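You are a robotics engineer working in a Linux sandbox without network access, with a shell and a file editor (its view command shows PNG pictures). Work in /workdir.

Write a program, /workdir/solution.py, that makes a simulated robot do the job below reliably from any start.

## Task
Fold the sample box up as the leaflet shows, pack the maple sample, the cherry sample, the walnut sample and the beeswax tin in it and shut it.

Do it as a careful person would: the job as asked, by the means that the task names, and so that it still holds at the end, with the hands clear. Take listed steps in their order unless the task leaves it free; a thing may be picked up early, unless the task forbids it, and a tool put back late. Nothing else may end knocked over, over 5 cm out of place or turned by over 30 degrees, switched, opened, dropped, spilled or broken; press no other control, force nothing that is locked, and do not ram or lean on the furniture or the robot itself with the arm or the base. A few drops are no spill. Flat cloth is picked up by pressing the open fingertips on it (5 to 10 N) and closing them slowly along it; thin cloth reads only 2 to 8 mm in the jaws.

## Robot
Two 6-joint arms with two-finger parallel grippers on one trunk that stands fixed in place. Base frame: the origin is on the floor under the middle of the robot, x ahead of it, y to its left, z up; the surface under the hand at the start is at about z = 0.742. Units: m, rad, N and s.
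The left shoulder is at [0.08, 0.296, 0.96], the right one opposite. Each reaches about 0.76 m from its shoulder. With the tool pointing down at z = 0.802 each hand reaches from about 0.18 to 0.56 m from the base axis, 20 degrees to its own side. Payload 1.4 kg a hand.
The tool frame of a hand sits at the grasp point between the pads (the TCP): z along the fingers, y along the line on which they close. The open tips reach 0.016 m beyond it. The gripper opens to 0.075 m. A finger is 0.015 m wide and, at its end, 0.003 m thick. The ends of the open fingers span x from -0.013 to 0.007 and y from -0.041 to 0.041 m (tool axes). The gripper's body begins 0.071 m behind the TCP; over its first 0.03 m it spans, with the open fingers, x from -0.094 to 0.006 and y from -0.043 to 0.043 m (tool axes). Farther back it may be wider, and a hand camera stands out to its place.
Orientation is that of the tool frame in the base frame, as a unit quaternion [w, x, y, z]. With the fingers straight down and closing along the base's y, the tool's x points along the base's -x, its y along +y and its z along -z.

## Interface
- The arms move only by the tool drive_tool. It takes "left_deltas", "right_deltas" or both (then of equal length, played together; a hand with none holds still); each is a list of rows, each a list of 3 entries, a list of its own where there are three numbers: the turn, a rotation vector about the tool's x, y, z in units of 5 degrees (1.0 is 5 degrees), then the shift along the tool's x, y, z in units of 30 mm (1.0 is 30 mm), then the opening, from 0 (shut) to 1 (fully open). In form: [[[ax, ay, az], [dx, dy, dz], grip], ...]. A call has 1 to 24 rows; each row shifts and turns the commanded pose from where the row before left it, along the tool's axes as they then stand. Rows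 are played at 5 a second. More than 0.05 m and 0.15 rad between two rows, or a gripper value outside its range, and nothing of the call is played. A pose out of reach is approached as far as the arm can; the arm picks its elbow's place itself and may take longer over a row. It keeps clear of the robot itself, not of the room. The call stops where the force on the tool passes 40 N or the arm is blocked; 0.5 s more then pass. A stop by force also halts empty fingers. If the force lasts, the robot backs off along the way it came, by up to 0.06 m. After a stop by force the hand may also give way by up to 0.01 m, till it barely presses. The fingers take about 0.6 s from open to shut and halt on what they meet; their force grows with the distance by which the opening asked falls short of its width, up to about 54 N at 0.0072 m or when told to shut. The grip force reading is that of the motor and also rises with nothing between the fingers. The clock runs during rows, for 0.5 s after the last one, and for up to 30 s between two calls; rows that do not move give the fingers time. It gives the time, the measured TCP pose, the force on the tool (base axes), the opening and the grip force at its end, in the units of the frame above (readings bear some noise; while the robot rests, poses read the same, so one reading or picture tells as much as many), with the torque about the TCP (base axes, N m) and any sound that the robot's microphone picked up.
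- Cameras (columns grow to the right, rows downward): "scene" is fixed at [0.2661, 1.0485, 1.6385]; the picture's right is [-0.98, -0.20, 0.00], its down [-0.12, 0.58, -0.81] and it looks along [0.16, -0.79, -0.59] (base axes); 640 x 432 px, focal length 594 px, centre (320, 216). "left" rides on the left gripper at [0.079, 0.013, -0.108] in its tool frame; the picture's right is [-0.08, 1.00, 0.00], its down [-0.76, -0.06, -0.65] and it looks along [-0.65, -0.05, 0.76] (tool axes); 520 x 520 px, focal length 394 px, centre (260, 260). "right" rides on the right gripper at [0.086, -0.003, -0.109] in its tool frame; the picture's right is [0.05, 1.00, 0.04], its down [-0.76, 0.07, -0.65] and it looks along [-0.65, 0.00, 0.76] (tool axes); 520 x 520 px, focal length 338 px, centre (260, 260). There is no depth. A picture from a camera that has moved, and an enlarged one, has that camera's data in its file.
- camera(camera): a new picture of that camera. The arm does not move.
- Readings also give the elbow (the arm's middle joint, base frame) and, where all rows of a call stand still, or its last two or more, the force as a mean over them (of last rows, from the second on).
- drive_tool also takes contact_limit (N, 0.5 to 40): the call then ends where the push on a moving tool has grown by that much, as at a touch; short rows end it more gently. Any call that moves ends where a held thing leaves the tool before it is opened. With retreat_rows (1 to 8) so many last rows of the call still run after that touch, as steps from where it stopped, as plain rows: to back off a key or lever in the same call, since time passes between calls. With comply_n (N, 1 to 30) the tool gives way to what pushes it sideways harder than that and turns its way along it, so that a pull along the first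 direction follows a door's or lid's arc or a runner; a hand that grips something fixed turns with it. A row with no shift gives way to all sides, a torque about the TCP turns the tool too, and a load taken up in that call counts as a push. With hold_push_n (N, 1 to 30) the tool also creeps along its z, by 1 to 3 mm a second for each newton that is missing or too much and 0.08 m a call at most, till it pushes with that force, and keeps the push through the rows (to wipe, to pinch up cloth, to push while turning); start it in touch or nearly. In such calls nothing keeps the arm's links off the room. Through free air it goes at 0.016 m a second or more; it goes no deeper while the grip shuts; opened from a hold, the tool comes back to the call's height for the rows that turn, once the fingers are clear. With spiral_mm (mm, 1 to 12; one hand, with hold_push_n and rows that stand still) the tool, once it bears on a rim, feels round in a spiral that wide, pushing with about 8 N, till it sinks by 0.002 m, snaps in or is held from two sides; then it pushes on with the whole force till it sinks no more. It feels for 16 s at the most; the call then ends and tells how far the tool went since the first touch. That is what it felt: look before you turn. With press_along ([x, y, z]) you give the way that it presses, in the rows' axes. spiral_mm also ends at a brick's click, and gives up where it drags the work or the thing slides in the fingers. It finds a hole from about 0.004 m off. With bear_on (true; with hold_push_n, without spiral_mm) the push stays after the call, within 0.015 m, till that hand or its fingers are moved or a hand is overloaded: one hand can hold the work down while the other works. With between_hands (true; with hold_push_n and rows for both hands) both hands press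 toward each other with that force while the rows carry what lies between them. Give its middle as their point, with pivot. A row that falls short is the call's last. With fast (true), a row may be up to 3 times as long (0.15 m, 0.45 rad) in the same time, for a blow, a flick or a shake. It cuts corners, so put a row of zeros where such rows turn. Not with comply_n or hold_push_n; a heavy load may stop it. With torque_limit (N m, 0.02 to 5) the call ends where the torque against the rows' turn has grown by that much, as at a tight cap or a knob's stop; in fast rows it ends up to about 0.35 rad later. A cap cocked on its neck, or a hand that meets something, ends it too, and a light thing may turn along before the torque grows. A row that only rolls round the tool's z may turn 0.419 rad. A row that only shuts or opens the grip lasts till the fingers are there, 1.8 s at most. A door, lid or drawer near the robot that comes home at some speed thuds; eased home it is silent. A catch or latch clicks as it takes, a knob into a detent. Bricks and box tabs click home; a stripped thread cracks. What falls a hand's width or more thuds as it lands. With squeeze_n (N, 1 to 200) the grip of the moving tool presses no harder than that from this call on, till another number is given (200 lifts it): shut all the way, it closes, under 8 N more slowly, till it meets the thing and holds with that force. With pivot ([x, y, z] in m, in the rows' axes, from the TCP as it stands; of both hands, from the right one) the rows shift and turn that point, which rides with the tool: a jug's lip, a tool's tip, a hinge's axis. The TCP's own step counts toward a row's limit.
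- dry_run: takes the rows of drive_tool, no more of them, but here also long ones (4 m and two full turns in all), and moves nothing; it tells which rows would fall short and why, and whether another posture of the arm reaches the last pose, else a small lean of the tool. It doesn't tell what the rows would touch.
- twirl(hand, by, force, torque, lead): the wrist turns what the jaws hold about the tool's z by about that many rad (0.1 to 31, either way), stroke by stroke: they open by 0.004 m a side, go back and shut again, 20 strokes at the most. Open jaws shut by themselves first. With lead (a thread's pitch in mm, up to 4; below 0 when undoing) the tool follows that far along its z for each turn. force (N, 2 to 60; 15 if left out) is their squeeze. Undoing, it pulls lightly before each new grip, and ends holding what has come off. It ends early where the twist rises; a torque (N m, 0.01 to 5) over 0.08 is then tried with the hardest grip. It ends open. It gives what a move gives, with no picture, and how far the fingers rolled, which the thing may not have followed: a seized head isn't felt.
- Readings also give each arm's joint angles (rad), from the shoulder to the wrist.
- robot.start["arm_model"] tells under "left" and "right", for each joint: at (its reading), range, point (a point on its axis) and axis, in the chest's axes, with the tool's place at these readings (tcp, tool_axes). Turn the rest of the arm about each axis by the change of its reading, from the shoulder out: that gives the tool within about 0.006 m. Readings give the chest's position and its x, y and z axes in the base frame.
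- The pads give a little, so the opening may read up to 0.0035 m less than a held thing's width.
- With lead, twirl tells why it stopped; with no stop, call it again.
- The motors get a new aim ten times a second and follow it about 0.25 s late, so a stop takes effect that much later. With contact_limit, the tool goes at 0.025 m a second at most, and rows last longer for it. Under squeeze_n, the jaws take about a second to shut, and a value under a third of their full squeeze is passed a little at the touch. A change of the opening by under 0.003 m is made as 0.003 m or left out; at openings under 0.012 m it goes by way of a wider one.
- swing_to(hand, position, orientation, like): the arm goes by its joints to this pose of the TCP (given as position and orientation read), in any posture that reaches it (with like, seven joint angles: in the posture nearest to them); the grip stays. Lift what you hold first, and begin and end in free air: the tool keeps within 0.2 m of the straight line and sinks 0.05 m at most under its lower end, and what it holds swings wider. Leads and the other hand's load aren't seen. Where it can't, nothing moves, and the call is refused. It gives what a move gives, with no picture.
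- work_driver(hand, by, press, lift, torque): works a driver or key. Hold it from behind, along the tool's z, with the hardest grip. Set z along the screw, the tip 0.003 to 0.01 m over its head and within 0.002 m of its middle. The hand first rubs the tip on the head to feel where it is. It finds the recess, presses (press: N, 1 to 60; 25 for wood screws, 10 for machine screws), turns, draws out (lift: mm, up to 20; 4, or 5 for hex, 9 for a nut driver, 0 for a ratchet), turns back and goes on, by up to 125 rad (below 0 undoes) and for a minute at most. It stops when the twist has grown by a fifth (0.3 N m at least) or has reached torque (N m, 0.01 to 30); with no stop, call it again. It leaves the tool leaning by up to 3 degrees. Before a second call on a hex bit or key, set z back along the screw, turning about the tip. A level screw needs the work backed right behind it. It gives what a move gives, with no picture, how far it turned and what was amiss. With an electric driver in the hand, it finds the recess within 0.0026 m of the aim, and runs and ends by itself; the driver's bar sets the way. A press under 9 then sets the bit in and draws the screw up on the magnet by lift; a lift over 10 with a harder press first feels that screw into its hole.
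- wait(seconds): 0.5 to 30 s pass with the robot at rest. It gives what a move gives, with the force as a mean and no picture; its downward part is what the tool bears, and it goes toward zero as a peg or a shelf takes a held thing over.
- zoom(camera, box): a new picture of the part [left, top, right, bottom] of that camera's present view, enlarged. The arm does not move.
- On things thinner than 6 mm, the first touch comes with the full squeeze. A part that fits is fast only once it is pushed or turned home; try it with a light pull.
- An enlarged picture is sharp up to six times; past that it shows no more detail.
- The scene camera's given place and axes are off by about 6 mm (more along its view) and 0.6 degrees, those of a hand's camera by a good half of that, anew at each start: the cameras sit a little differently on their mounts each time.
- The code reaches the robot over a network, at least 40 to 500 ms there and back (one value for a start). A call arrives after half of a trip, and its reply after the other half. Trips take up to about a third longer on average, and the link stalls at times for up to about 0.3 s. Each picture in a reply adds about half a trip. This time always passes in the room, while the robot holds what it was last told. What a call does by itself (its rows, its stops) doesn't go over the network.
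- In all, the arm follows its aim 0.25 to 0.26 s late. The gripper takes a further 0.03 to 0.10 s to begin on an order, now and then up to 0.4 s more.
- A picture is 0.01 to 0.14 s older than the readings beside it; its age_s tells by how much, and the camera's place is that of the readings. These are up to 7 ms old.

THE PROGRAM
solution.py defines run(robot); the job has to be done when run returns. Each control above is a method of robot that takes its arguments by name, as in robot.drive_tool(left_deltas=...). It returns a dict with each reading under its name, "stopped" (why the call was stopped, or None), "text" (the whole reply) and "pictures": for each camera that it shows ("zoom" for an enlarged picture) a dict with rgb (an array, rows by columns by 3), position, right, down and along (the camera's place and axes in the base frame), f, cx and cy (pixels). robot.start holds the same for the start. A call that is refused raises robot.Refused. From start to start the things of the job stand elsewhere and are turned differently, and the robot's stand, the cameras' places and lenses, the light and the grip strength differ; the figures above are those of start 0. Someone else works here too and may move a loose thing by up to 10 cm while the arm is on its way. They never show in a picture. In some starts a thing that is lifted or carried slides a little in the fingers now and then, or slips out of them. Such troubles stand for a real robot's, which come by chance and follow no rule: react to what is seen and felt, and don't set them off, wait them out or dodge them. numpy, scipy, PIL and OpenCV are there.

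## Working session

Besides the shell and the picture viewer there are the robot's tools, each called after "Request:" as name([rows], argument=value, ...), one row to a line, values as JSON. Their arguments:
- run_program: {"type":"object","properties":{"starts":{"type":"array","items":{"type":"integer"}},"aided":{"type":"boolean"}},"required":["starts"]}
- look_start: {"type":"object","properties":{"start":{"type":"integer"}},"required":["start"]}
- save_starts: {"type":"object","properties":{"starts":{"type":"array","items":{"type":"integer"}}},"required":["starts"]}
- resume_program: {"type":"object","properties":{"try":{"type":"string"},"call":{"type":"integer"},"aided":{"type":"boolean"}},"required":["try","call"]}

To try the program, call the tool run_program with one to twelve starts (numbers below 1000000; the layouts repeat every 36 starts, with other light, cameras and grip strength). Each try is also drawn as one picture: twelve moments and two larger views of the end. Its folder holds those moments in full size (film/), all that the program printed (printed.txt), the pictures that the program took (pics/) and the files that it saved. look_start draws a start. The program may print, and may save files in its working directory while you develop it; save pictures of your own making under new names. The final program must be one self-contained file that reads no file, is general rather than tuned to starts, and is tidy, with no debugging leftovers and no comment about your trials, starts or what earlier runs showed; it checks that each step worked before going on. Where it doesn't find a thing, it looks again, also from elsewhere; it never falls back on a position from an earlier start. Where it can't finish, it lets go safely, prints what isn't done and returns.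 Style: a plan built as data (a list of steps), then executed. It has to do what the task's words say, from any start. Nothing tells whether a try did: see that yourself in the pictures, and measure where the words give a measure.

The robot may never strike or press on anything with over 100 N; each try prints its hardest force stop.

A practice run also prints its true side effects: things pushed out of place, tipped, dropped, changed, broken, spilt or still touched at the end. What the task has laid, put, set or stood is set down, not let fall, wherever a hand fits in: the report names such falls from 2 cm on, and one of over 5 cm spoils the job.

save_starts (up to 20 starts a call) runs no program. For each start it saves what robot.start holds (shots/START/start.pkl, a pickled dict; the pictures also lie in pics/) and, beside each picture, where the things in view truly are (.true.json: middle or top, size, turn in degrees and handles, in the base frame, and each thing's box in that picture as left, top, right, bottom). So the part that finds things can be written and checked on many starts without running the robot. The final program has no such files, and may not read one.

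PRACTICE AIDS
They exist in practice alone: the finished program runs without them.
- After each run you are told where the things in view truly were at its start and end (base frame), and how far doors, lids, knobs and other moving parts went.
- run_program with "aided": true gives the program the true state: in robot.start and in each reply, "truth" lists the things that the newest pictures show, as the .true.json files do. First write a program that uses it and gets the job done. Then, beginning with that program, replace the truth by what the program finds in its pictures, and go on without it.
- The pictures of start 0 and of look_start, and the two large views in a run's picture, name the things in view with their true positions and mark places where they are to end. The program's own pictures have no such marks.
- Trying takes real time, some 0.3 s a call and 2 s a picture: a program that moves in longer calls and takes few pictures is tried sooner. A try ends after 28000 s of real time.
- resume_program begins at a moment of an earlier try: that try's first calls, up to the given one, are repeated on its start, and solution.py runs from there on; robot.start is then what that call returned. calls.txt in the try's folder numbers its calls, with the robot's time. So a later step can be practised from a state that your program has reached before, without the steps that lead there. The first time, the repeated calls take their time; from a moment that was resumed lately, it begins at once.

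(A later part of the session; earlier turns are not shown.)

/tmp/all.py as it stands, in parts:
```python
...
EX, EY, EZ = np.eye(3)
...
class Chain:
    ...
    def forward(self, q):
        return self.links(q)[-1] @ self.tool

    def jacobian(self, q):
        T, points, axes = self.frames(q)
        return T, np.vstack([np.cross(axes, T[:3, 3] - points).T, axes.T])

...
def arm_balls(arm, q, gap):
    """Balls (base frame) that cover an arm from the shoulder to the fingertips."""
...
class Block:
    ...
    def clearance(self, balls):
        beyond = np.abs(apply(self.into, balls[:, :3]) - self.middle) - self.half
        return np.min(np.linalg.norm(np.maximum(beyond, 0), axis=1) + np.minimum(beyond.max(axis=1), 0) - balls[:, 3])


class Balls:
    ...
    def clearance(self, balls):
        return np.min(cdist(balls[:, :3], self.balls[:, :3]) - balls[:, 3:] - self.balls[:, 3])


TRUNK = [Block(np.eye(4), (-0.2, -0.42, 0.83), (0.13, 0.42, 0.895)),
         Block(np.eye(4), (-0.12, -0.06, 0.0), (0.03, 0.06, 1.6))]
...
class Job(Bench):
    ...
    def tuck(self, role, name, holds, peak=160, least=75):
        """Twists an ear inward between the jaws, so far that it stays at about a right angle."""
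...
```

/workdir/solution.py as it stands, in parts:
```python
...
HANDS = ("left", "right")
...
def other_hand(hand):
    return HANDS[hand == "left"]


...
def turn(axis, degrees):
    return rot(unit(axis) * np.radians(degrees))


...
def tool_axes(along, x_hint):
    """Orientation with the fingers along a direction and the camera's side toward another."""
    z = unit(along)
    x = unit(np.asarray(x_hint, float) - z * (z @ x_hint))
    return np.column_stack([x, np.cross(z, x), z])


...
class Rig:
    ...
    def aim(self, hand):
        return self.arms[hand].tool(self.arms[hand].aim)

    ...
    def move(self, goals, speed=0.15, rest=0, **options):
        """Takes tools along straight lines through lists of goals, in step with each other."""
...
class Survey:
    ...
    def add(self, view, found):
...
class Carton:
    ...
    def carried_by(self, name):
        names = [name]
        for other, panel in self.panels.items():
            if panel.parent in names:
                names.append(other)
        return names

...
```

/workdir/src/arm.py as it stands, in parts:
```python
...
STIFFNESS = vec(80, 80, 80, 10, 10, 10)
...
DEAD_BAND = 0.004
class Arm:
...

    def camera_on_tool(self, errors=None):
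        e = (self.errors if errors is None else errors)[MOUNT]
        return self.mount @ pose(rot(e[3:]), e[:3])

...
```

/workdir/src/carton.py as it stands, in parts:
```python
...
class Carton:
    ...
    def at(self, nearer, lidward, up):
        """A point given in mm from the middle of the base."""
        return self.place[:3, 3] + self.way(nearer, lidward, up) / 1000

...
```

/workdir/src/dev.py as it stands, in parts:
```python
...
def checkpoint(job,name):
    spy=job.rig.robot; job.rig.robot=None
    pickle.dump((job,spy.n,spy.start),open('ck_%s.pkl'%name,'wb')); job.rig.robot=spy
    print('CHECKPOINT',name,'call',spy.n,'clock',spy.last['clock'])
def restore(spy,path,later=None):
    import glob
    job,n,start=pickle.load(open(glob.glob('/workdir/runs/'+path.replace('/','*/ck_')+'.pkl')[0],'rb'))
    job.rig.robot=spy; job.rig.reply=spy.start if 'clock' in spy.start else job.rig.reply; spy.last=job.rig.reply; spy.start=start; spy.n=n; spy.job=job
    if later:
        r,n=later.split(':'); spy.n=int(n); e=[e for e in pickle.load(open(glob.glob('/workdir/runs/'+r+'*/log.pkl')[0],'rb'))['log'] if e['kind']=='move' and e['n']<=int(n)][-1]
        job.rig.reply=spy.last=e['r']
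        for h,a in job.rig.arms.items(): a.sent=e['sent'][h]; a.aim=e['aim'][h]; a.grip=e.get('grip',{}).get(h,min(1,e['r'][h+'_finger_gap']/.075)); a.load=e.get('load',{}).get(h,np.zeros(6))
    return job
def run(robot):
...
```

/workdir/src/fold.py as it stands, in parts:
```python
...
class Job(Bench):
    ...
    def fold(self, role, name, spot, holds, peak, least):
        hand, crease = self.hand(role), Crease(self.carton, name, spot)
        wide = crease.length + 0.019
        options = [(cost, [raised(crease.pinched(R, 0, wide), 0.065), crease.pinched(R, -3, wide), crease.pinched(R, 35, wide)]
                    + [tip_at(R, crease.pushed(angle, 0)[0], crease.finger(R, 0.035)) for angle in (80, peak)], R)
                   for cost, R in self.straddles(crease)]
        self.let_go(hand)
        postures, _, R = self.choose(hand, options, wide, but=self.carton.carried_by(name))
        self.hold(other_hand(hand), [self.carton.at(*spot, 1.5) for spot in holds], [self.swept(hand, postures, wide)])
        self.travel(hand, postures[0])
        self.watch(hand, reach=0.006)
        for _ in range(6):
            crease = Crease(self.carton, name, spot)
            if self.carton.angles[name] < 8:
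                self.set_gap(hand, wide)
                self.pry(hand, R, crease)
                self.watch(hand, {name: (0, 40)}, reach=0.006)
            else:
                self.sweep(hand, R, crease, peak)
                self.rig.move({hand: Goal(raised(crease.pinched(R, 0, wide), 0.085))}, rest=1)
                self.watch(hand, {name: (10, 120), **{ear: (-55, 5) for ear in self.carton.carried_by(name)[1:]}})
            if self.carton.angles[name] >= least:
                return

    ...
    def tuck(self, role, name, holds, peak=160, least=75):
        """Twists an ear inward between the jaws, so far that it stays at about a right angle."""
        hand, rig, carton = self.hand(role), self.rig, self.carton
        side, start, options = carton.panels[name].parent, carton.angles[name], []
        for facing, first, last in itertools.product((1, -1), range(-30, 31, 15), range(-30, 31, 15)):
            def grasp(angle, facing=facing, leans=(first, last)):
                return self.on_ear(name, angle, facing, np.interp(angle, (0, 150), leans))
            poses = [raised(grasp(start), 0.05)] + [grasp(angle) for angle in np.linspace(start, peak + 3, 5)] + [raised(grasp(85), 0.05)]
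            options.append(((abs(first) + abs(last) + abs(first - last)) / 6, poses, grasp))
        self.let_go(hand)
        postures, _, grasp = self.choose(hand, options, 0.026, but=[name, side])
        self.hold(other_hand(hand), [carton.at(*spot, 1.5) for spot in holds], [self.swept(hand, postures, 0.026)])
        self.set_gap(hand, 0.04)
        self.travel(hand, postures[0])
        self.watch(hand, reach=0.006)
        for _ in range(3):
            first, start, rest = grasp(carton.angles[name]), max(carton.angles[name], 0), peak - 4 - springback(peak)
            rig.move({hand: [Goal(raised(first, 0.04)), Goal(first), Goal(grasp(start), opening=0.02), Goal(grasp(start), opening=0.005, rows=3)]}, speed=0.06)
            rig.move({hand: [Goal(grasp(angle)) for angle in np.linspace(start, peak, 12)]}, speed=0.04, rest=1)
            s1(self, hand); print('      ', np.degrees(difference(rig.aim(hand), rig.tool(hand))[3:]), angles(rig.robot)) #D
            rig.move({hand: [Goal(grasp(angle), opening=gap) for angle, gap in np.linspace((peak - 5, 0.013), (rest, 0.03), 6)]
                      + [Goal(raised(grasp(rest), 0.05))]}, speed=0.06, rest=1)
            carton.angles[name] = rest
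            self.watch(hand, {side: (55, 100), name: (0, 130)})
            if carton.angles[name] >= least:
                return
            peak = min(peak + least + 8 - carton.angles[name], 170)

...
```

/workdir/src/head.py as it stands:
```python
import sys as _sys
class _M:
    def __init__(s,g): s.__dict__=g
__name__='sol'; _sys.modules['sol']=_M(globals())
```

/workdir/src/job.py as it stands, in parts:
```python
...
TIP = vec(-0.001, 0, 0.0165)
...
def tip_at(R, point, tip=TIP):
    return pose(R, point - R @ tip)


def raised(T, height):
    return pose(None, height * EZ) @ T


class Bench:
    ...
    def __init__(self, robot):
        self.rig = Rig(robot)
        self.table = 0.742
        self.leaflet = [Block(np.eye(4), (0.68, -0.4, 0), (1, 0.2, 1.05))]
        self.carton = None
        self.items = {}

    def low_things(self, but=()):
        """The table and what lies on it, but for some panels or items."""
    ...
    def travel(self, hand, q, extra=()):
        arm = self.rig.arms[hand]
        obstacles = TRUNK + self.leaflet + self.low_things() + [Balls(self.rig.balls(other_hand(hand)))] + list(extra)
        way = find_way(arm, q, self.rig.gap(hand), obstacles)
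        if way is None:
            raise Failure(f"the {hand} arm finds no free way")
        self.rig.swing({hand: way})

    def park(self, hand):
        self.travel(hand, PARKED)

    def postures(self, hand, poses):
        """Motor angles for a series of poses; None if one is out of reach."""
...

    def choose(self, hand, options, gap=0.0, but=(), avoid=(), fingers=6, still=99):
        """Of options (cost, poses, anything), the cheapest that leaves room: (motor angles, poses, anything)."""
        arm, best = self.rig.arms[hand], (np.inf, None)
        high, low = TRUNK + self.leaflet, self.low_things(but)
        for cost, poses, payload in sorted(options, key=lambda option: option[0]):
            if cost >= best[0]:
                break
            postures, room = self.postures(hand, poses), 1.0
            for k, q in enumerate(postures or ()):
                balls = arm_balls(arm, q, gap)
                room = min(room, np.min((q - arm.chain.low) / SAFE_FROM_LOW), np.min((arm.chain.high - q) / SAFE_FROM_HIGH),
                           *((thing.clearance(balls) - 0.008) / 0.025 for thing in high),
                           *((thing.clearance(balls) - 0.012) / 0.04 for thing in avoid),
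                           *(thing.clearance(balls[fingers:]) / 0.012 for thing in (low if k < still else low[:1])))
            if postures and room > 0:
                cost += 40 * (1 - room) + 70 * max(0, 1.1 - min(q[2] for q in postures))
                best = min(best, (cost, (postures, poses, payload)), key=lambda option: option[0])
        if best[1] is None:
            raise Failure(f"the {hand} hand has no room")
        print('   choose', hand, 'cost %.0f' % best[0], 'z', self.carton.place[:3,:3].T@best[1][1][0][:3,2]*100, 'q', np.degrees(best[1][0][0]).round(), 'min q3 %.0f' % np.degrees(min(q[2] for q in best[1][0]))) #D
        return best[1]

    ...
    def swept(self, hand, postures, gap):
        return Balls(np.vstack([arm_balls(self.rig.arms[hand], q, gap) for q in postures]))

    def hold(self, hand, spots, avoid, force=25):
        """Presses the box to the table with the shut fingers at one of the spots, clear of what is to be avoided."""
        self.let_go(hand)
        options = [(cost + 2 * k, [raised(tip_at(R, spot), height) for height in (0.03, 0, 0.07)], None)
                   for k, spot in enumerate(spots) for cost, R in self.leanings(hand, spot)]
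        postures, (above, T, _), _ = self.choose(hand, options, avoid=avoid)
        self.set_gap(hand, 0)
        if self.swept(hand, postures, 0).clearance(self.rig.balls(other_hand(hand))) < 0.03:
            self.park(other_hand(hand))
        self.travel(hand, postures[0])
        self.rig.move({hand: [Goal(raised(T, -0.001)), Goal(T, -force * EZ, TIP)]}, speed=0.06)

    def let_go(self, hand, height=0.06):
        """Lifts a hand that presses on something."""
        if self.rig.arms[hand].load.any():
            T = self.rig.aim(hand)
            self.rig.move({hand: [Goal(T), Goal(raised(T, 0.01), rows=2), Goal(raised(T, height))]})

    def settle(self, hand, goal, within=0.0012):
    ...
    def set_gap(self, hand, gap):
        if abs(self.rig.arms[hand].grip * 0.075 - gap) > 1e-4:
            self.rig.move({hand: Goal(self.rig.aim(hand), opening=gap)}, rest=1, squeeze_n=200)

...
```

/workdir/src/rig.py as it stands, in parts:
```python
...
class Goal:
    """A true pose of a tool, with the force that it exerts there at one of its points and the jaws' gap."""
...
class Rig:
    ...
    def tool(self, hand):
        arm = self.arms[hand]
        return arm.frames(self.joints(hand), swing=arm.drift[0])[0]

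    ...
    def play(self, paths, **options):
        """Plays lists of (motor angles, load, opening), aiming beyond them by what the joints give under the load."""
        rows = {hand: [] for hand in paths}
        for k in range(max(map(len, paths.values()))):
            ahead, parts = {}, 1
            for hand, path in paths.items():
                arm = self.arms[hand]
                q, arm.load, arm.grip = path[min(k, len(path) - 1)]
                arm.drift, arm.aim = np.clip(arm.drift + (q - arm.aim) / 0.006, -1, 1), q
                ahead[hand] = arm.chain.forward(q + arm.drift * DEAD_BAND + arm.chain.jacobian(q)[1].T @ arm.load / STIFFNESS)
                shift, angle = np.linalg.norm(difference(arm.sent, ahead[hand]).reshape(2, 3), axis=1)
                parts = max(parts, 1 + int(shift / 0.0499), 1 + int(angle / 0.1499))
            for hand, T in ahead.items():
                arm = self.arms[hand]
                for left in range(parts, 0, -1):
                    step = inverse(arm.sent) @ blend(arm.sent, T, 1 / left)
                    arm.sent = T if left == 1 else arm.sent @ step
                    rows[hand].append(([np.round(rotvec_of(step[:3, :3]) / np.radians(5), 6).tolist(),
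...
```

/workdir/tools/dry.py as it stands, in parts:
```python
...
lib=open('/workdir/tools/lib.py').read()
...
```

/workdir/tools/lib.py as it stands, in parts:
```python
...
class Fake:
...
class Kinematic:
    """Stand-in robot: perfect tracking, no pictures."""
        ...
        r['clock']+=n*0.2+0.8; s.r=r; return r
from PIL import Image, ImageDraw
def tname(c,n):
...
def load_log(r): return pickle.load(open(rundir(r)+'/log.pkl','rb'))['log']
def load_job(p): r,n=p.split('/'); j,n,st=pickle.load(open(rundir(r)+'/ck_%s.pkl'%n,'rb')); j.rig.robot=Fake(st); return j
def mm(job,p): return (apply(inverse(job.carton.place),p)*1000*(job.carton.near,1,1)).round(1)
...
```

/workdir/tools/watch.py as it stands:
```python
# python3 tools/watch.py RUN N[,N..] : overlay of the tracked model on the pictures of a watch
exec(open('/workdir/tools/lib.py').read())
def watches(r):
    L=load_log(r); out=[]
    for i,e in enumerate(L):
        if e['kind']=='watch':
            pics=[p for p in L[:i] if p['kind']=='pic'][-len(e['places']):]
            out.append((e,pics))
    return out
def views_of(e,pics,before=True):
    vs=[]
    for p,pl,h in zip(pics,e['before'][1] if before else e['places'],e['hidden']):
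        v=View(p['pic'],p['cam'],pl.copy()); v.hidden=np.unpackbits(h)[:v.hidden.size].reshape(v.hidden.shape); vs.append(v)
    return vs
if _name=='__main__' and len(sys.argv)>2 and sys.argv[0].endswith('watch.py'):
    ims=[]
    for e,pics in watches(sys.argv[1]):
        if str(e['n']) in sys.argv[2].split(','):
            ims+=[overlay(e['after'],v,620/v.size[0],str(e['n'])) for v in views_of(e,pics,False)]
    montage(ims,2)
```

```bash
cd /workdir && cat tools/dry.py; cat > /tmp/t.py <<'E'
exec(open('/workdir/tools/lib.py').read())
job=load_job('061/slid'); c=job.carton; rig=job.rig
rig.robot=Kinematic(rig.robot.start,rig.reply)
class Stop(Exception): pass
def w(*a,**k): raise Stop
job.watch=w
for n in ('far back ear','near back ear'):
  for spot in [(0,-30),(-40,-30),(40,-30),(0,-45),(-50,-45),(50,-45)]:
    try: job.tuck('lid',n,[spot])
    except Stop: print(n,spot,'ok')
    except Failure as e: print(n,spot,e)
E
time python3 /tmp/t.py
```

```text
import os,io,contextlib,tempfile
src=open('/workdir/solution.py').read()
lib=open('/workdir/tools/lib.py').read()
exec(compile(src,'solution.py','exec')); exec(lib[lib.index('class Kinematic'):])
os.chdir(tempfile.mkdtemp())
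_restore=restore
class DD(dict):
    def __missing__(s,k): return 45
def restore(spy,*a):
    job=_restore(spy,*a); k=Kinematic(spy.start,job.rig.reply)
    for h in HANDS: k.T[h]=job.rig.arms[h].sent.copy()
    k.camera=lambda camera:dict(pictures={camera:spy.start['pictures'][camera]}); k.zoom=lambda camera,box:dict(pictures={'zoom':spy.start['pictures'][camera]}); k.wait=lambda **kw:k.r
    spy.robot=k; return job
_peek=peek
def peek(*a,**k): return DD()
def checkpoint(*a): pass
class R: start={}; Refused=RuntimeError
o=io.StringIO()
with contextlib.redirect_stdout(o): run(R())
t=o.getvalue(); i=t.find('Traceback')
print('DRY OK' if i<0 else 'DRY FAIL '+' | '.join(l.strip()[:150] for l in t[i:-2002].split('\n') if 'main' in l or not l.startswith(' '))+'\n'+'\n'.join(l for l in t[t.find('in main',i):].split('\n')[1:3]))
if len(_sys.argv)>1: print(t[:-2002])
   choose right cost 5 z [ -3.37 -25.88 -96.53] q [ 21.  49.  69.  55.  76. -68.] min q3 66
far back ear (0, -30) the left hand has no room
   choose right cost 5 z [ -3.37 -25.88 -96.53] q [ 21.  49.  69.  55.  76. -68.] min q3 66
far back ear (-40, -30) the left hand has no room
   choose right cost 5 z [ -3.37 -25.88 -96.53] q [ 21.  49.  69.  55.  76. -68.] min q3 66
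far back ear (40, -30) the left hand has no room
   choose right cost 5 z [ -3.37 -25.88 -96.53] q [ 21.  49.  69.  55.  76. -68.] min q3 66
far back ear (0, -45) the left hand has no room
   choose right cost 5 z [ -3.37 -25.88 -96.53] q [ 21.  49.  69.  55.  76. -68.] min q3 66
far back ear (-50, -45) the left hand has no room
   choose right cost 5 z [ -3.37 -25.88 -96.53] q [ 21.  49.  69.  55.  76. -68.] min q3 66
far back ear (50, -45) the left hand has no room
   choose right cost 29 z [  3.37 -25.88 -96.53] q [ 26.   5. 141.  30.  75. 117.] min q3 96
near back ear (0, -30) the left hand has no room
   choose right cost 29 z [  3.37 -25.88 -96.53] q [ 26.   5. 141.  30.  75. 117.] min q3 96
near back ear (-40, -30) the left hand has no room
   choose right cost 29 z [  3.37 -25.88 -96.53] q [ 26.   5. 141.  30.  75. 117.] min q3 96
near back ear (40, -30) the left hand has no room
   choose right cost 29 z [  3.37 -25.88 -96.53] q [ 26.   5. 141.  30.  75. 117.] min q3 96
near back ear (0, -45) the left hand has no room
   choose right cost 29 z [  3.37 -25.88 -96.53] q [ 26.   5. 141.  30.  75. 117.] min q3 96
near back ear (-50, -45) the left hand has no room
   choose right cost 29 z [  3.37 -25.88 -96.53] q [ 26.   5. 141.  30.  75. 117.] min q3 96
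near back ear (50, -45) the left hand has no room
real	0m42.558s
user	0m42.228s
sys	0m0.492s
```

```bash
cd /workdir && python3 - <<'E'
s=open('src/fold.py').read()
s=s.replace('[carton.at(*spot, 1.5) for spot in holds]','[carton.at(*(*spot, 1.5)[:3]) for spot in holds]').replace('[self.carton.at(*spot, 1.5) for spot in holds]','[self.carton.at(*(*spot, 1.5)[:3]) for spot in holds]')
open('src/fold.py','w').write(s)
E
sed -i 's/for spot in \[(0,-30).*/for spot in [(0,-78,52.5),(-60,-78,52.5),(60,-78,52.5)]:/' /tmp/t.py; time python3 /tmp/t.py
```

```text
   choose right cost 5 z [ -3.37 -25.88 -96.53] q [ 21.  49.  69.  55.  76. -68.] min q3 66
far back ear (0, -78, 52.5) the left hand has no room
   choose right cost 5 z [ -3.37 -25.88 -96.53] q [ 21.  49.  69.  55.  76. -68.] min q3 66
far back ear (-60, -78, 52.5) the left hand has no room
   choose right cost 5 z [ -3.37 -25.88 -96.53] q [ 21.  49.  69.  55.  76. -68.] min q3 66
   choose left cost 19 z [-16.    47.37 -86.6 ] q [ 38.   9. 137.  12.  73. -90.] min q3 133
far back ear (60, -78, 52.5) ok
   choose right cost 29 z [  3.37 -25.88 -96.53] q [ 26.   5. 141.  30.  75. 117.] min q3 96
   choose left cost 29 z [ 29.12  40.64 -86.6 ] q [19. 53. 71. 70. 60. 26.] min q3 67
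near back ear (0, -78, 52.5) ok
   choose right cost 29 z [  3.37 -25.88 -96.53] q [ 26.   5. 141.  30.  75. 117.] min q3 96
   choose left cost 17 z [  1.01  49.99 -86.6 ] q [20. 47. 76. 50. 60. -9.] min q3 72
near back ear (-60, -78, 52.5) ok
   choose right cost 29 z [  3.37 -25.88 -96.53] q [ 26.   5. 141.  30.  75. 117.] min q3 96
   choose left cost 47 z [-16.    47.37 -86.6 ] q [ 22.  17. 132.  14.  67.  75.] min q3 129
near back ear (60, -78, 52.5) ok
real	0m14.981s
user	0m14.846s
sys	0m0.280s
```

```bash
cd /workdir && cat > exp/a5.py <<'E'
def main(spy):
    job=restore(spy,'061/slid'); c=job.carton; rig=job.rig
    job.tuck('lid','far back ear',[(70,-78,52.5)]); checkpoint(job,'fbe')
    job.tuck('lid','near back ear',[(-70,-78,52.5)]); checkpoint(job,'nbe')
E
./mk a5
```

```text
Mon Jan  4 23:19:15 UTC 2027
```

Request:
resume_program(try="061_start12", call=471, aided=true)

```text
start 12: the program ran to its end; ended at 1280 s after 2 calls; force stops 0; side effects: sample box front is still touched; sample box roll is still touched; picture: runs/062_start12/film.png
truly, at the start (base frame, m): sample box middle [0.47, 0.077, 0.736], turned -169.0 degrees; maple sample middle [0.347, 0.424, 0.743], turned 20.0 degrees; sample box inside top [0.47, 0.075, 0.737], turned -169.0 degrees; cherry sample middle [0.718, 0.369, 0.743], turned -112.0 degrees; walnut sample middle [0.46, 0.465, 0.743], turned 63.0 degrees; beeswax tin middle [0.41, -0.308, 0.743], turned -160.0 degrees; sample box right front ear middle [0.33, 0.159, 0.736], turned to -0.0 degrees (shut 90.0, open 0.0); sample box right back ear middle [0.37, -0.051, 0.736], turned to 0.0 degrees (shut 90.0, open 0.0); sample box right side middle [0.35, 0.054, 0.736], turned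 to 0.0 degrees (shut 90.0, open 0.0); sample box inner wall middle [0.439, 0.238, 0.736], turned to -0.0 degrees (shut 90.0, open 0.0); sample box wall top middle [0.444, 0.21, 0.736], turned to -0.0 degrees (shut 90.0, open 0.0); sample box front wall middle [0.45, 0.182, 0.736], turned to -0.0 degrees (shut 90.0, open 0.0); sample box right lid wing middle [0.4, -0.153, 0.736], turned to 0.0 degrees (shut 90.0, open 0.0); sample box back wall middle [0.49, -0.029, 0.736], turned to -0.0 degrees (shut 90.0, open 0.0); sample box lid middle [0.509, -0.129, 0.736], turned to 0.0 degrees (shut 90.0, open 0.0); sample box left front ear middle [0.57, 0.205, 0.736], turned to -0.0 degrees (shut 90.0, open 0.0)
truly, at the end (base frame, m): sample box middle [0.386, -0.01, 0.736], turned -180.0 degrees; maple sample middle [0.347, 0.424, 0.743], turned 20.0 degrees; sample box inside top [0.386, -0.012, 0.737], turned -180.0 degrees; cherry sample middle [0.718, 0.369, 0.743], turned -112.0 degrees; walnut sample middle [0.46, 0.465, 0.743], turned 63.0 degrees; beeswax tin middle [0.409, -0.32, 0.743], turned -155.0 degrees; sample box wall top middle [0.385, 0.069, 0.787], turned to 92.5 degrees (shut 90.0, open 0.0); sample box front wall middle [0.385, 0.072, 0.761], turned to 89.5 degrees (shut 90.0, open 0.0); sample box inner wall middle [0.385, 0.065, 0.761], turned to 86.7 degrees (shut 90.0, open 0.0); sample box right side middle [0.289, -0.011, 0.761], turned to 90.1 degrees (shut 90.0, open 0.0); sample box right back ear middle [0.273, -0.112, 0.761], turned to -35.9 degrees (shut 90.0, open 0.0); sample box left side middle [0.482, -0.009, 0.761], turned to 90.1 degrees (shut 90.0, open 0.0); sample box back wall middle [0.386, -0.117, 0.736], turned to -0.0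 degrees (shut 90.0, open 0.0); sample box left back ear middle [0.501, -0.109, 0.761], turned to -40.1 degrees (shut 90.0, open 0.0); sample box right lid wing middle [0.298, -0.223, 0.755], turned to 99.7 degrees (shut 90.0, open 0.0); sample box lid flap middle [0.388, -0.292, 0.757], turned to 99.5 degrees (shut 90.0, open 0.0)
truly, parts that move: sample box right front ear turns from 90 (shut) to 0 (open) degrees: -0 at the start, -0 to -0 on the way, -0 at the end; sample box right back ear turns from 90 (shut) to 0 (open) degrees: 0 at the start, -35.9 to 0 on the way, -35.9 at the end; sample box right side turns from 90 (shut) to 0 (open) degrees: 0 at the start, 0 to 90.1 on the way, 90.1 at the end; sample box inner wall turns from 90 (shut) to 0 (open) degrees: -0 at the start, -0 to 86.7 on the way, 86.7 at the end; sample box wall top turns from 90 (shut) to 0 (open) degrees: -0 at the start, -0 to 92.5 on the way, 92.5 at the end; sample box front wall turns from 90 (shut) to 0 (open) degrees: -0 at the start, -0 to 89.5 on the way, 89.5 at the end; sample box right lid wing turns from 90 (shut) to 0 (open) degrees: 0 at the start, 0 to 99.7 on the way, 99.7 at the end; sample box back wall turns from 90 (shut) to 0 (open) degrees: -0 at the start, -0 to -0 on the way, -0 at the end
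0, in play
    raise Halt("an arm was stopped on its way")
sol.Halt: an arm was stopped on its way
```

```bash
cd /workdir && ./out 60
```

```text
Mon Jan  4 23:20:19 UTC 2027
/workdir/runs/062_start12
   choose right cost 5 z [ -3.4 -25.9 -96.5] q [ 21.  49.  69.  55.  76. -68.] min q3 66
   choose left cost 18 z [-36.9  33.7 -86.6] q [ 31.   8. 142.   4.  83.  80.] min q3 138
   [473] left hand out of reach, approached as far as the arm can: row 9 (row 9: the arm would meet the robot's body; short by 0.01 m and 0.035 rad)
Traceback (most recent call last):
  File "solution.py", line 1537, in run
    try: main(spy)
         ~~~~^^^^^
  File "solution.py", line 1571, in main
    job.tuck('lid','far back ear',[(70,-78,52.5)]); checkpoint(job,'fbe')
    ~~~~~~~~^^^^^^^^^^^^^^^^^^^^^^^^^^^^^^^^^^^^^^
  File "solution.py", line 1400, in tuck
    self.hold(other_hand(hand), [carton.at(*(*spot, 1.5)[:3]) for spot in holds], [self.swept(hand, postures, 0.026)])
    ~~~~~~~~~^^^^^^^^^^^^^^^^^^^^^^^^^^^^^^^^^^^^^^^^^^^^^^^^^^^^^^^^^^^^^^^^^^^^^^^^^^^^^^^^^^^^^^^^^^^^^^^^^^^^^^^^^
  File "solution.py", line 1058, in hold
    self.rig.move({hand: [Goal(raised(T, -0.001)), Goal(T, -force * EZ, TIP)]}, speed=0.06)
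    ~~~~~~~~~~~~~^^^^^^^^^^^^^^^^^^^^^^^^^^^^^^^^^^^^^^^^^^^^^^^^^^^^^^^^^^^^^^^^^^^^^^^^^^
  File "solution.py", line 538, in move
    self.play({hand: path[1:] + [path[-1]] * rest for hand, path in paths.items()}, **options)
    ~~~~~~~~~^^^^^^^^^^^^^^^^^^^^^^^^^^^^^^^^^^^^^^^^^^^^^^^^^^^^^^^^^^^^^^^^^^^^^^^^^^^^^^^^^
  File "solution.py", line 510, in play
    raise Halt("an arm was stopped on its way")
sol.Halt: an arm was stopped on its way
```

```bash
cd /workdir && python3 - <<'E'
s=open('src/job.py').read()
s=s.replace('fingers=6, still=99):','fingers=6, still=99, press=0):')
s=s.replace('''            if postures and room > 0:
                cost +=''','''            if postures and room > 0 and press:
                balls = arm_balls(arm, arm.beyond(postures[1], Goal(poses[1], -press * EZ, TIP).load), gap)
                room = min(room, *((thing.clearance(balls) - 0.008) / 0.025 for thing in [*TRUNK, *avoid]))
            if postures and room > 0:
                cost +=''')
s=s.replace('self.choose(hand, options, avoid=avoid)\n        self.set_gap(hand, 0)','self.choose(hand, options, avoid=avoid, press=force)\n        self.set_gap(hand, 0)')
open('src/job.py','w').write(s)
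s=open('src/arm.py').read()
s=s.replace('''    def camera_on_tool(''','''    def beyond(self, q, load):
        """The motor angles to ask for so that the soft joints stay at q while the tool exerts a load."""
        return q + self.chain.jacobian(q)[1].T @ load / STIFFNESS

    def camera_on_tool(''')
open('src/arm.py','w').write(s)
s=open('src/rig.py').read()
s=s.replace('arm.chain.forward(q + arm.drift * DEAD_BAND + arm.chain.jacobian(q)[1].T @ arm.load / STIFFNESS)','arm.chain.forward(arm.beyond(q, arm.load) + arm.drift * DEAD_BAND)')
open('src/rig.py','w').write(s)
E
cat > /tmp/t2.py <<'E'
exec(open('/workdir/tools/lib.py').read())
job=load_job('061/slid'); c=job.carton; rig=job.rig; arm=rig.arms['left']
q=np.radians([31,8,142,4,83,80]); T=arm.tool(q)
for f in (0,20,25):
    b=arm_balls(arm,arm.beyond(q,Goal(T,-f*EZ,TIP).load),0); print(f,[t.clearance(b) for t in TRUNK], b[np.argmin([TRUNK[0].clearance(x[None]) for x in b])], np.degrees(arm.beyond(q,Goal(T,-f*EZ,TIP).load)))
E
python3 /tmp/t2.py; sed -i 's/for spot in \[(0,-78.*/for spot in [(-70,-78,52.5),(70,-78,52.5)]:/' /tmp/t.py; python3 /tmp/t.py
```

```text
0 [np.float64(0.05738820829263659), np.float64(0.14590170571665736)] [0.2  0.04 0.94 0.02] [ 31.   8. 142.   4.  83.  80.]
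20 [np.float64(0.007419897315274388), np.float64(0.10820799650957717)] [0.16 0.07 0.89 0.02] [ 31.    12.51 145.99  15.91  89.58  77.81]
25 [np.float64(-0.004108746246518007), np.float64(0.09818599620079214)] [0.15 0.08 0.88 0.02] [ 31.    13.64 146.99  18.89  91.23  77.26]
   choose right cost 5 z [ -3.37 -25.88 -96.53] q [ 21.  49.  69.  55.  76. -68.] min q3 66
far back ear (-70, -78, 52.5) the left hand has no room
   choose right cost 5 z [ -3.37 -25.88 -96.53] q [ 21.  49.  69.  55.  76. -68.] min q3 66
   choose left cost 22 z [-19.4   61.28 -76.6 ] q [ 33.   8. 140.   2.  65. -47.] min q3 136
far back ear (70, -78, 52.5) ok
   choose right cost 29 z [  3.37 -25.88 -96.53] q [ 26.   5. 141.  30.  75. 117.] min q3 96
   choose left cost 17 z [  0.44  50.   -86.6 ] q [19. 49. 73. 52. 61. -9.] min q3 68
near back ear (-70, -78, 52.5) ok
   choose right cost 29 z [  3.37 -25.88 -96.53] q [ 26.   5. 141.  30.  75. 117.] min q3 96
   choose left cost 51 z [-15.09  47.67 -86.6 ] q [ 23.  16. 134.  14.  66.  74.] min q3 130
near back ear (70, -78, 52.5) ok
```

```bash
cd /workdir && sed -i 's/\[self.swept(hand, postures, 0.026)\])/[self.swept(hand, postures, 0.026)], 14)/' src/fold.py && ./mk a5
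```

```text
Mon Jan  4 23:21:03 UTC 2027
```

Request:
resume_program(try="061_start12", call=471, aided=true)

```text
start 12: the program ran to its end; ended at 1308 s after 12 calls; force stops 0; side effects: none; picture: runs/063_start12/film.png
truly, at the start (base frame, m): sample box middle [0.47, 0.077, 0.736], turned -169.0 degrees; maple sample middle [0.347, 0.424, 0.743], turned 20.0 degrees; sample box inside top [0.47, 0.075, 0.737], turned -169.0 degrees; cherry sample middle [0.718, 0.369, 0.743], turned -112.0 degrees; walnut sample middle [0.46, 0.465, 0.743], turned 63.0 degrees; beeswax tin middle [0.41, -0.308, 0.743], turned -160.0 degrees; sample box right front ear middle [0.33, 0.159, 0.736], turned to -0.0 degrees (shut 90.0, open 0.0); sample box right back ear middle [0.37, -0.051, 0.736], turned to 0.0 degrees (shut 90.0, open 0.0); sample box right side middle [0.35, 0.054, 0.736], turned to 0.0 degrees (shut 90.0, open 0.0); sample box inner wall middle [0.439, 0.238, 0.736], turned to -0.0 degrees (shut 90.0, open 0.0); sample box wall top middle [0.444, 0.21, 0.736], turned to -0.0 degrees (shut 90.0, open 0.0); sample box front wall middle [0.45, 0.182, 0.736], turned to -0.0 degrees (shut 90.0, open 0.0); sample box right lid wing middle [0.4, -0.153, 0.736], turned to 0.0 degrees (shut 90.0, open 0.0); sample box back wall middle [0.49, -0.029, 0.736], turned to -0.0 degrees (shut 90.0, open 0.0); sample box lid middle [0.509, -0.129, 0.736], turned to 0.0 degrees (shut 90.0, open 0.0); sample box left front ear middle [0.57, 0.205, 0.736], turned to -0.0 degrees (shut 90.0, open 0.0)
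truly, at the end (base frame, m): sample box middle [0.499, 0.041, 0.736], turned 122.0 degrees; maple sample middle [0.347, 0.424, 0.743], turned 20.0 degrees; sample box inside top [0.498, 0.04, 0.737], turned 122.0 degrees; cherry sample middle [0.718, 0.369, 0.743], turned -112.0 degrees; walnut sample middle [0.46, 0.465, 0.743], turned 63.0 degrees; beeswax tin middle [0.409, -0.32, 0.743], turned -154.0 degrees; sample box left back ear middle [0.455, -0.077, 0.761], turned to 42.2 degrees (shut 90.0, open 0.0); sample box right back ear middle [0.354, 0.085, 0.761], turned to -35.9 degrees (shut 90.0, open 0.0); sample box left lid wing middle [0.365, -0.146, 0.755], turned to 99.4 degrees (shut 90.0, open 0.0); sample box back wall middle [0.408, -0.015, 0.736], turned to -0.0 degrees (shut 90.0, open 0.0); sample box right lid wing middle [0.272, 0.005, 0.755], turned to 99.6 degrees (shut 90.0, open 0.0); sample box lid middle [0.321, -0.068, 0.736], turned to 0.0 degrees (shut 90.0, open 0.0); sample box left side middle [0.55, -0.041, 0.761], turned to 90.0 degrees (shut 90.0, open 0.0); sample box lid flap middle [0.259, -0.107, 0.757], turned to 99.5 degrees (shut 90.0, open 0.0); sample box right side middle [0.449, 0.123, 0.761], turned to 90.1 degrees (shut 90.0, open 0.0); sample box wall top middle [0.566, 0.082, 0.787], turned to 92.5 degrees (shut 90.0, open 0.0)
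truly, parts that move: sample box right front ear turns from 90 (shut) to 0 (open) degrees: -0 at the start, -0 to -0 on the way, -0 at the end; sample box right back ear turns from 90 (shut) to 0 (open) degrees: 0 at the start, -35.9 to 0 on the way, -35.9 at the end; sample box right side turns from 90 (shut) to 0 (open) degrees: 0 at the start, 0 to 90.1 on the way, 90.1 at the end; sample box inner wall turns from 90 (shut) to 0 (open) degrees: -0 at the start, -0 to 86.7 on the way, 86.7 at the end; sample box wall top turns from 90 (shut) to 0 (open) degrees: -0 at the start, -0 to 92.5 on the way, 92.5 at the end; sample box front wall turns from 90 (shut) to 0 (open) degrees: -0 at the start, -0 to 89.5 on the way, 89.5 at the end; sample box right lid wing turns from 90 (shut) to 0 (open) degrees: 0 at the start, 0 to 99.7 on the way, 99.6 at the end; sample box back wall turns from 90 (shut) to 0 (open) degrees: -0 at the start, -0.3 to -0 on the way, -0 at the end
ailure("the box isn't seen where it should be")
sol.Failure: the box isn't seen where it should be
```

```bash
cd /workdir && ./out 60
```

```text
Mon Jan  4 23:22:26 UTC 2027
/workdir/runs/063_start12
   choose right cost 5 z [ -3.4 -25.9 -96.5] q [ 21.  49.  69.  55.  76. -68.] min q3 66
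   choose left cost 19 z [-15.1  47.7 -86.6] q [ 39.   7. 139.  12.  73. -90.] min q3 134
  [477] watch iw=90(86.7)[5/31] fit 338/553 moved [5. 2.] -0.3 err [4. 1. 0.] tilt 0
     r aim [-80.2  35.7  25. ] is [-79.4  37.9  24.9] F [3.2 1.8 0.4] push [-0.3 -0.  -0.1] g4.4
       [-0.   0.6  0.3] fw=89.5 iw=86.7 lbe=101.9 llw=99.4 ls=90 rbe=-35.9 rs=90.1 wt=92.5 box [0.488, 0.042, 0.736] 126.0 tilt 0
  [483] watch iw=90(86.7)[5/20] fs=91(90.0)[4/84] fbe=51(42.2)[10/45] fit 37/379 moved [-15.  16.] 4.0 err [-125.  -33.    0.] tilt 0
Traceback (most recent call last):
  File "solution.py", line 1544, in run
    try: main(spy)
         ~~~~^^^^^
  File "solution.py", line 1578, in main
    job.tuck('lid','far back ear',[(70,-78,52.5)]); checkpoint(job,'fbe')
    ~~~~~~~~^^^^^^^^^^^^^^^^^^^^^^^^^^^^^^^^^^^^^^
  File "solution.py", line 1419, in tuck
    self.watch(hand, {side: (55, 100), name: (0, 130)})
    ~~~~~~~~~~^^^^^^^^^^^^^^^^^^^^^^^^^^^^^^^^^^^^^^^^^
  File "solution.py", line 1112, in watch
    raise Failure("the box isn't seen where it should be")
sol.Failure: the box isn't seen where it should be
```

```bash
cd /workdir && python3 tools/watch.py 063 477,483
```

```text
(no output)
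```

View /tmp/m.png

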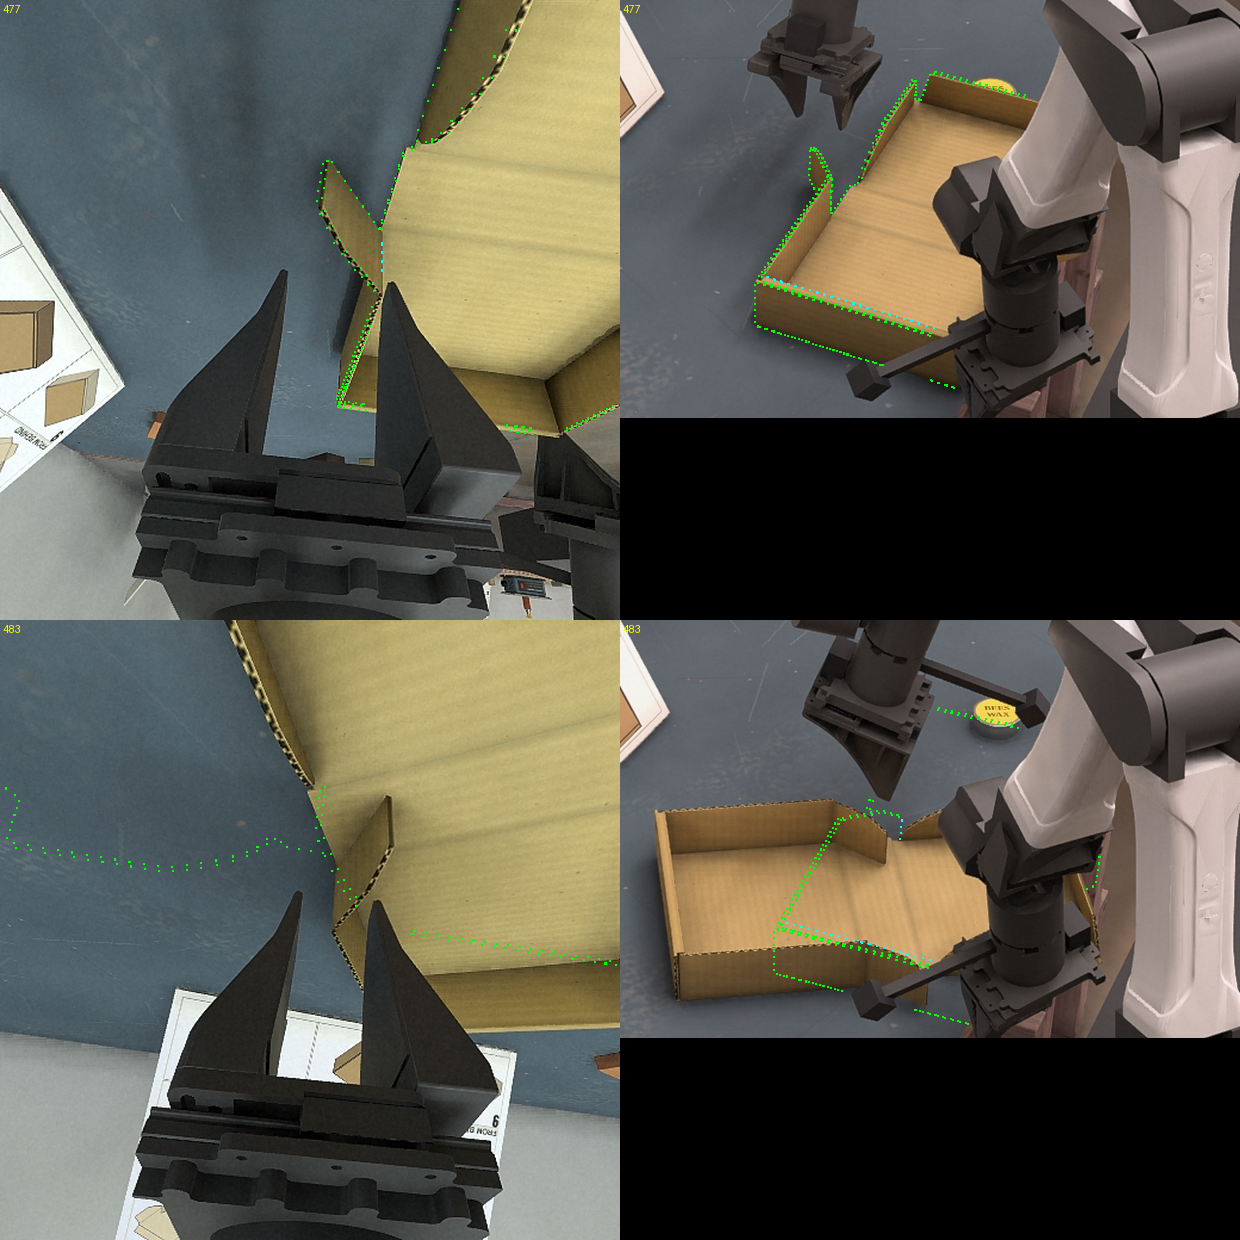

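```bash
cd /workdir && python3 - <<'E'
s=open('src/job.py').read()
s=s.replace('''    def let_go(self, hand, height=0.06):
        """Lifts a hand that presses on something."""
        if self.rig.arms[hand].load.any():
            T = self.rig.aim(hand)
            self.rig.move({hand: [Goal(T), Goal(raised(T, 0.01), rows=2), Goal(raised(T, height))]})
''','''    def clasp(self, hand, wall, spots, avoid, force=8):
        """Takes a wall between the jaws at one of the spots and holds the box down by it."""
        self.let_go(hand)
        along = self.carton.place[:3, :3] @ self.carton.panels[wall].axis
        options = []
        for (k, spot), side, lean in itertools.product(enumerate(spots), (1, -1), range(-40, 41, 10)):
            T = tip_at(turn(np.cross(EZ, along), lean) @ tool_axes(-EZ, side * along), self.carton.at(*spot, 28))
            options.append((abs(lean) / 2 + 2 * k, [raised(T, 0.055), T], None))
        postures, (_, T), _ = self.choose(hand, options, 0.03, but=self.carton.carried_by(wall), avoid=avoid, press=force)
        self.set_gap(hand, 0.034)
        if self.swept(hand, postures, 0.03).clearance(self.rig.balls(other_hand(hand))) < 0.03:
            self.park(other_hand(hand))
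        self.travel(hand, postures[0])
        self.rig.move({hand: [Goal(T), Goal(T, opening=0), Goal(T, rows=5), Goal(T, -force * EZ, TIP)]}, speed=0.06, squeeze_n=25)
        self.clasping.add(hand)

    def let_go(self, hand, height=0.06):
        """Lifts a hand that presses on the box or clasps it."""
        if hand in self.clasping:
            T = self.rig.tool(hand)
            self.rig.move({hand: [Goal(T, opening=0.034), Goal(T, rows=4), Goal(raised(T, height))]}, squeeze_n=200)
            self.clasping.remove(hand)
        elif self.rig.arms[hand].load.any():
            T = self.rig.aim(hand)
            self.rig.move({hand: [Goal(T), Goal(raised(T, 0.01), rows=2), Goal(raised(T, height))]})
''')
s=s.replace('''        self.items = {}
''','''        self.items = {}
        self.clasping = set()
''')
open('src/job.py','w').write(s)
s=open('src/fold.py').read()
s=s.replace('''        self.hold(other_hand(hand), [carton.at(*(*spot, 1.5)[:3]) for spot in holds], [self.swept(hand, postures, 0.026)], 14)
''','''        if isinstance(holds[0], str):
            self.clasp(other_hand(hand), holds[0], holds[1:], [self.swept(hand, postures, 0.026)])
        else:
            self.hold(other_hand(hand), [carton.at(*spot, 1.5) for spot in holds], [self.swept(hand, postures, 0.026)])
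''')
open('src/fold.py','w').write(s)
s=open('src/dev.py').read()
s=s.replace("    if later:\n","    for k,v in Job(type('R',(),dict(start=start))).__dict__.items(): job.__dict__.setdefault(k,v)\n    if job.carton: job.carton.__dict__.setdefault('locked',set())\n    if later:\n")
open('src/dev.py','w').write(s)
s=open('tools/lib.py').read()
s=s.replace("j.rig.robot=Fake(st); return j","j.rig.robot=Fake(st); j.__dict__.update({**Job(Fake(st)).__dict__,**j.__dict__}); return j")
open('tools/lib.py','w').write(s)
E
cat > exp/a5.py <<'E'
def main(spy):
    job=restore(spy,'061/slid'); c=job.carton; rig=job.rig
    job.tuck('lid','far back ear',['near side',(96.5,-45),(96.5,-20)]); checkpoint(job,'fbe')
    job.tuck('lid','near back ear',['far side',(-96.5,-45),(-96.5,-20)]); checkpoint(job,'nbe')
E
cat > tools/dry.py <<'E'
import os,io,contextlib,tempfile
src=open('/workdir/solution.py').read()
lib=open('/workdir/tools/lib.py').read()
exec(compile(src,'solution.py','exec')); exec(lib[lib.index('class Kinematic'):lib.index('from PIL')])
os.chdir(tempfile.mkdtemp())
_restore=restore
def restore(spy,*a):
    job=_restore(spy,*a); k=Kinematic(spy.start,job.rig.reply); k.r['text']=''; k.r['stopped']=None
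    for h in HANDS: k.T[h]=job.rig.arms[h].sent.copy()
    spy.robot=k; job.watch=lambda *a,**k:None; job.rig.cut_short=lambda h:False; return job
def peek(*a,**k): pass
def checkpoint(*a): pass
class R: start={}; Refused=RuntimeError
o=io.StringIO()
with contextlib.redirect_stdout(o): run(R())
t=o.getvalue()[:-2402]; i=t.find('Traceback')
print('\n'.join(l for l in t.split('\n') if 'choose ' in l))
print('DRY OK' if i<0 else 'DRY FAIL '+'\n'.join(l[:160] for l in t[i:].split('\n') if '^^' not in l and '~~' not in l)[-900:])
E
./mk a5 d
```

```text
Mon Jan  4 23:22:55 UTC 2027
   choose right cost 5 z [ -3.4 -25.9 -96.5] q [ 21.  49.  69.  55.  76. -68.] min q3 66
   choose left cost 48 z [ -0.   64.3 -76.6] q [ 37.  13. 133.  12.  58. -46.] min q3 133
   choose right cost 29 z [  3.4 -25.9 -96.5] q [ 26.   5. 141.  30.  75. 117.] min q3 96
   choose left cost 57 z [ -0.   64.3 -76.6] q [ 22.  46.  78.  42.  52. -62.] min q3 78
DRY OK
```

Request:
resume_program(try="061_start12", call=471, aided=true)

```text
start 12: the program ran to its end; ended at 1315 s after 14 calls; force stops 0; side effects: none; picture: runs/064_start12/film.png
truly, at the start (base frame, m): sample box middle [0.47, 0.077, 0.736], turned -169.0 degrees; maple sample middle [0.347, 0.424, 0.743], turned 20.0 degrees; sample box inside top [0.47, 0.075, 0.737], turned -169.0 degrees; cherry sample middle [0.718, 0.369, 0.743], turned -112.0 degrees; walnut sample middle [0.46, 0.465, 0.743], turned 63.0 degrees; beeswax tin middle [0.41, -0.308, 0.743], turned -160.0 degrees; sample box right front ear middle [0.33, 0.159, 0.736], turned to -0.0 degrees (shut 90.0, open 0.0); sample box right back ear middle [0.37, -0.051, 0.736], turned to 0.0 degrees (shut 90.0, open 0.0); sample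 box right side middle [0.35, 0.054, 0.736], turned to 0.0 degrees (shut 90.0, open 0.0); sample box inner wall middle [0.439, 0.238, 0.736], turned to -0.0 degrees (shut 90.0, open 0.0); sample box wall top middle [0.444, 0.21, 0.736], turned to -0.0 degrees (shut 90.0, open 0.0); sample box front wall middle [0.45, 0.182, 0.736], turned to -0.0 degrees (shut 90.0, open 0.0); sample box right lid wing middle [0.4, -0.153, 0.736], turned to 0.0 degrees (shut 90.0, open 0.0); sample box back wall middle [0.49, -0.029, 0.736], turned to -0.0 degrees (shut 90.0, open 0.0); sample box lid middle [0.509, -0.129, 0.736], turned to 0.0 degrees (shut 90.0, open 0.0); sample box left front ear middle [0.57, 0.205, 0.736], turned to -0.0 degrees (shut 90.0, open 0.0)
truly, at the end (base frame, m): sample box middle [0.379, 0.001, 0.736], turned 177.0 degrees; maple sample middle [0.347, 0.424, 0.743], turned 20.0 degrees; sample box inside top [0.379, -0.001, 0.737], turned 177.0 degrees; cherry sample middle [0.718, 0.369, 0.743], turned -112.0 degrees; walnut sample middle [0.46, 0.465, 0.743], turned 63.0 degrees; beeswax tin middle [0.409, -0.319, 0.743], turned -154.0 degrees; sample box left back ear middle [0.444, -0.085, 0.761], turned to 80.9 degrees (shut 90.0, open 0.0); sample box right side middle [0.283, 0.006, 0.762], turned to 90.2 degrees (shut 90.0, open 0.0); sample box back wall middle [0.374, -0.106, 0.736], turned to -0.1 degrees (shut 90.0, open 0.0); sample box wall top middle [0.383, 0.08, 0.787], turned to 92.5 degrees (shut 90.0, open 0.0); sample box left side middle [0.476, -0.003, 0.762], turned to 90.1 degrees (shut 90.0, open 0.0); sample box inner wall middle [0.383, 0.076, 0.761], turned to 86.7 degrees (shut 90.0, open 0.0); sample box front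 wall middle [0.383, 0.083, 0.761], turned to 89.5 degrees (shut 90.0, open 0.0); sample box left lid wing middle [0.458, -0.215, 0.755], turned to 99.4 degrees (shut 90.0, open 0.0); sample box lid middle [0.37, -0.208, 0.736], turned to 0.1 degrees (shut 90.0, open 0.0); sample box right back ear middle [0.262, -0.095, 0.761], turned to -35.9 degrees (shut 90.0, open 0.0)
truly, parts that move: sample box right front ear turns from 90 (shut) to 0 (open) degrees: -0 at the start, -0 to -0 on the way, -0 at the end; sample box right back ear turns from 90 (shut) to 0 (open) degrees: 0 at the start, -35.9 to 0 on the way, -35.9 at the end; sample box right side turns from 90 (shut) to 0 (open) degrees: 0 at the start, 0 to 90.2 on the way, 90.2 at the end; sample box inner wall turns from 90 (shut) to 0 (open) degrees: -0 at the start, -0 to 86.7 on the way, 86.7 at the end; sample box wall top turns from 90 (shut) to 0 (open) degrees: -0 at the start, -0 to 92.5 on the way, 92.5 at the end; sample box front wall turns from 90 (shut) to 0 (open) degrees: -0 at the start, -0 to 89.5 on the way, 89.5 at the end; sample box right lid wing turns from 90 (shut) to 0 (open) degrees: 0 at the start, 0 to 99.7 on the way, 99.7 at the end; sample box back wall turns from 90 (shut) to 0 (open) degrees: -0 at the start, -0.1 to -0 on the way, -0.1 at the end
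in choose
    raise Failure(f"the {hand} hand has no room")
sol.Failure: the left hand has no room
```

```bash
cd /workdir && ./out 60
```

```text
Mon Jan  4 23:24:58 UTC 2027
/workdir/runs/064_start12
   choose right cost 5 z [ -3.4 -25.9 -96.5] q [ 21.  49.  69.  55.  76. -68.] min q3 66
   choose left cost 48 z [ -0.   64.3 -76.6] q [ 37.  13. 133.  12.  58. -46.] min q3 133
  [478] watch iw=90(86.7)[13/29] fit 386/579 moved [-1.  2.] -0.5 err [3. 1. 0.] tilt 0
     r aim [-80.2  35.7  25. ] is [-78.2  39.2  24.1] F [ 2.5  2.2 -0.8] push [-0.6 -0.6 -0.2] g4.8
       [-0.8  0.9  0.4] fw=89.4 iw=86.7 lbe=154.6 llw=99.4 ls=90.1 rbe=-35.9 rs=90.2 wt=92.5 box [0.381, -0.009, 0.736] 180.0 tilt 0
  [484] watch iw=90(86.7)[12/24] fs=89(90.1)[65/84] fbe=82(81.0)[34/44] fit 311/443 moved [ 2. -2.] 0.2 err [ 4. -1.  0.] tilt 0
CHECKPOINT fbe call 484 clock 1309.2
   choose right cost 38 z [  3.  -50.  -86.5] q [ 18.   6. 148.  18.  60. 111.] min q3 90
Traceback (most recent call last):
  File "solution.py", line 1570, in run
    try: main(spy)
         ~~~~^^^^^
  File "solution.py", line 1605, in main
    job.tuck('lid','near back ear',['far side',(-96.5,-45),(-96.5,-20)]); checkpoint(job,'nbe')
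    ~~~~~~~~^^^^^^^^^^^^^^^^^^^^^^^^^^^^^^^^^^^^^^^^^^^^^^^^^^^^^^^^^^^^
  File "solution.py", line 1429, in tuck
    self.clasp(other_hand(hand), holds[0], holds[1:], [self.swept(hand, postures, 0.026)])
    ~~~~~~~~~~^^^^^^^^^^^^^^^^^^^^^^^^^^^^^^^^^^^^^^^^^^^^^^^^^^^^^^^^^^^^^^^^^^^^^^^^^^^^
  File "solution.py", line 1076, in clasp
    postures, (_, T), _ = self.choose(hand, options, 0.03, but=self.carton.carried_by(wall), avoid=avoid, press=force)
                          ~~~~~~~~~~~^^^^^^^^^^^^^^^^^^^^^^^^^^^^^^^^^^^^^^^^^^^^^^^^^^^^^^^^^^^^^^^^^^^^^^^^^^^^^^^^^
  File "solution.py", line 1040, in choose
    raise Failure(f"the {hand} hand has no room")
sol.Failure: the left hand has no room
```

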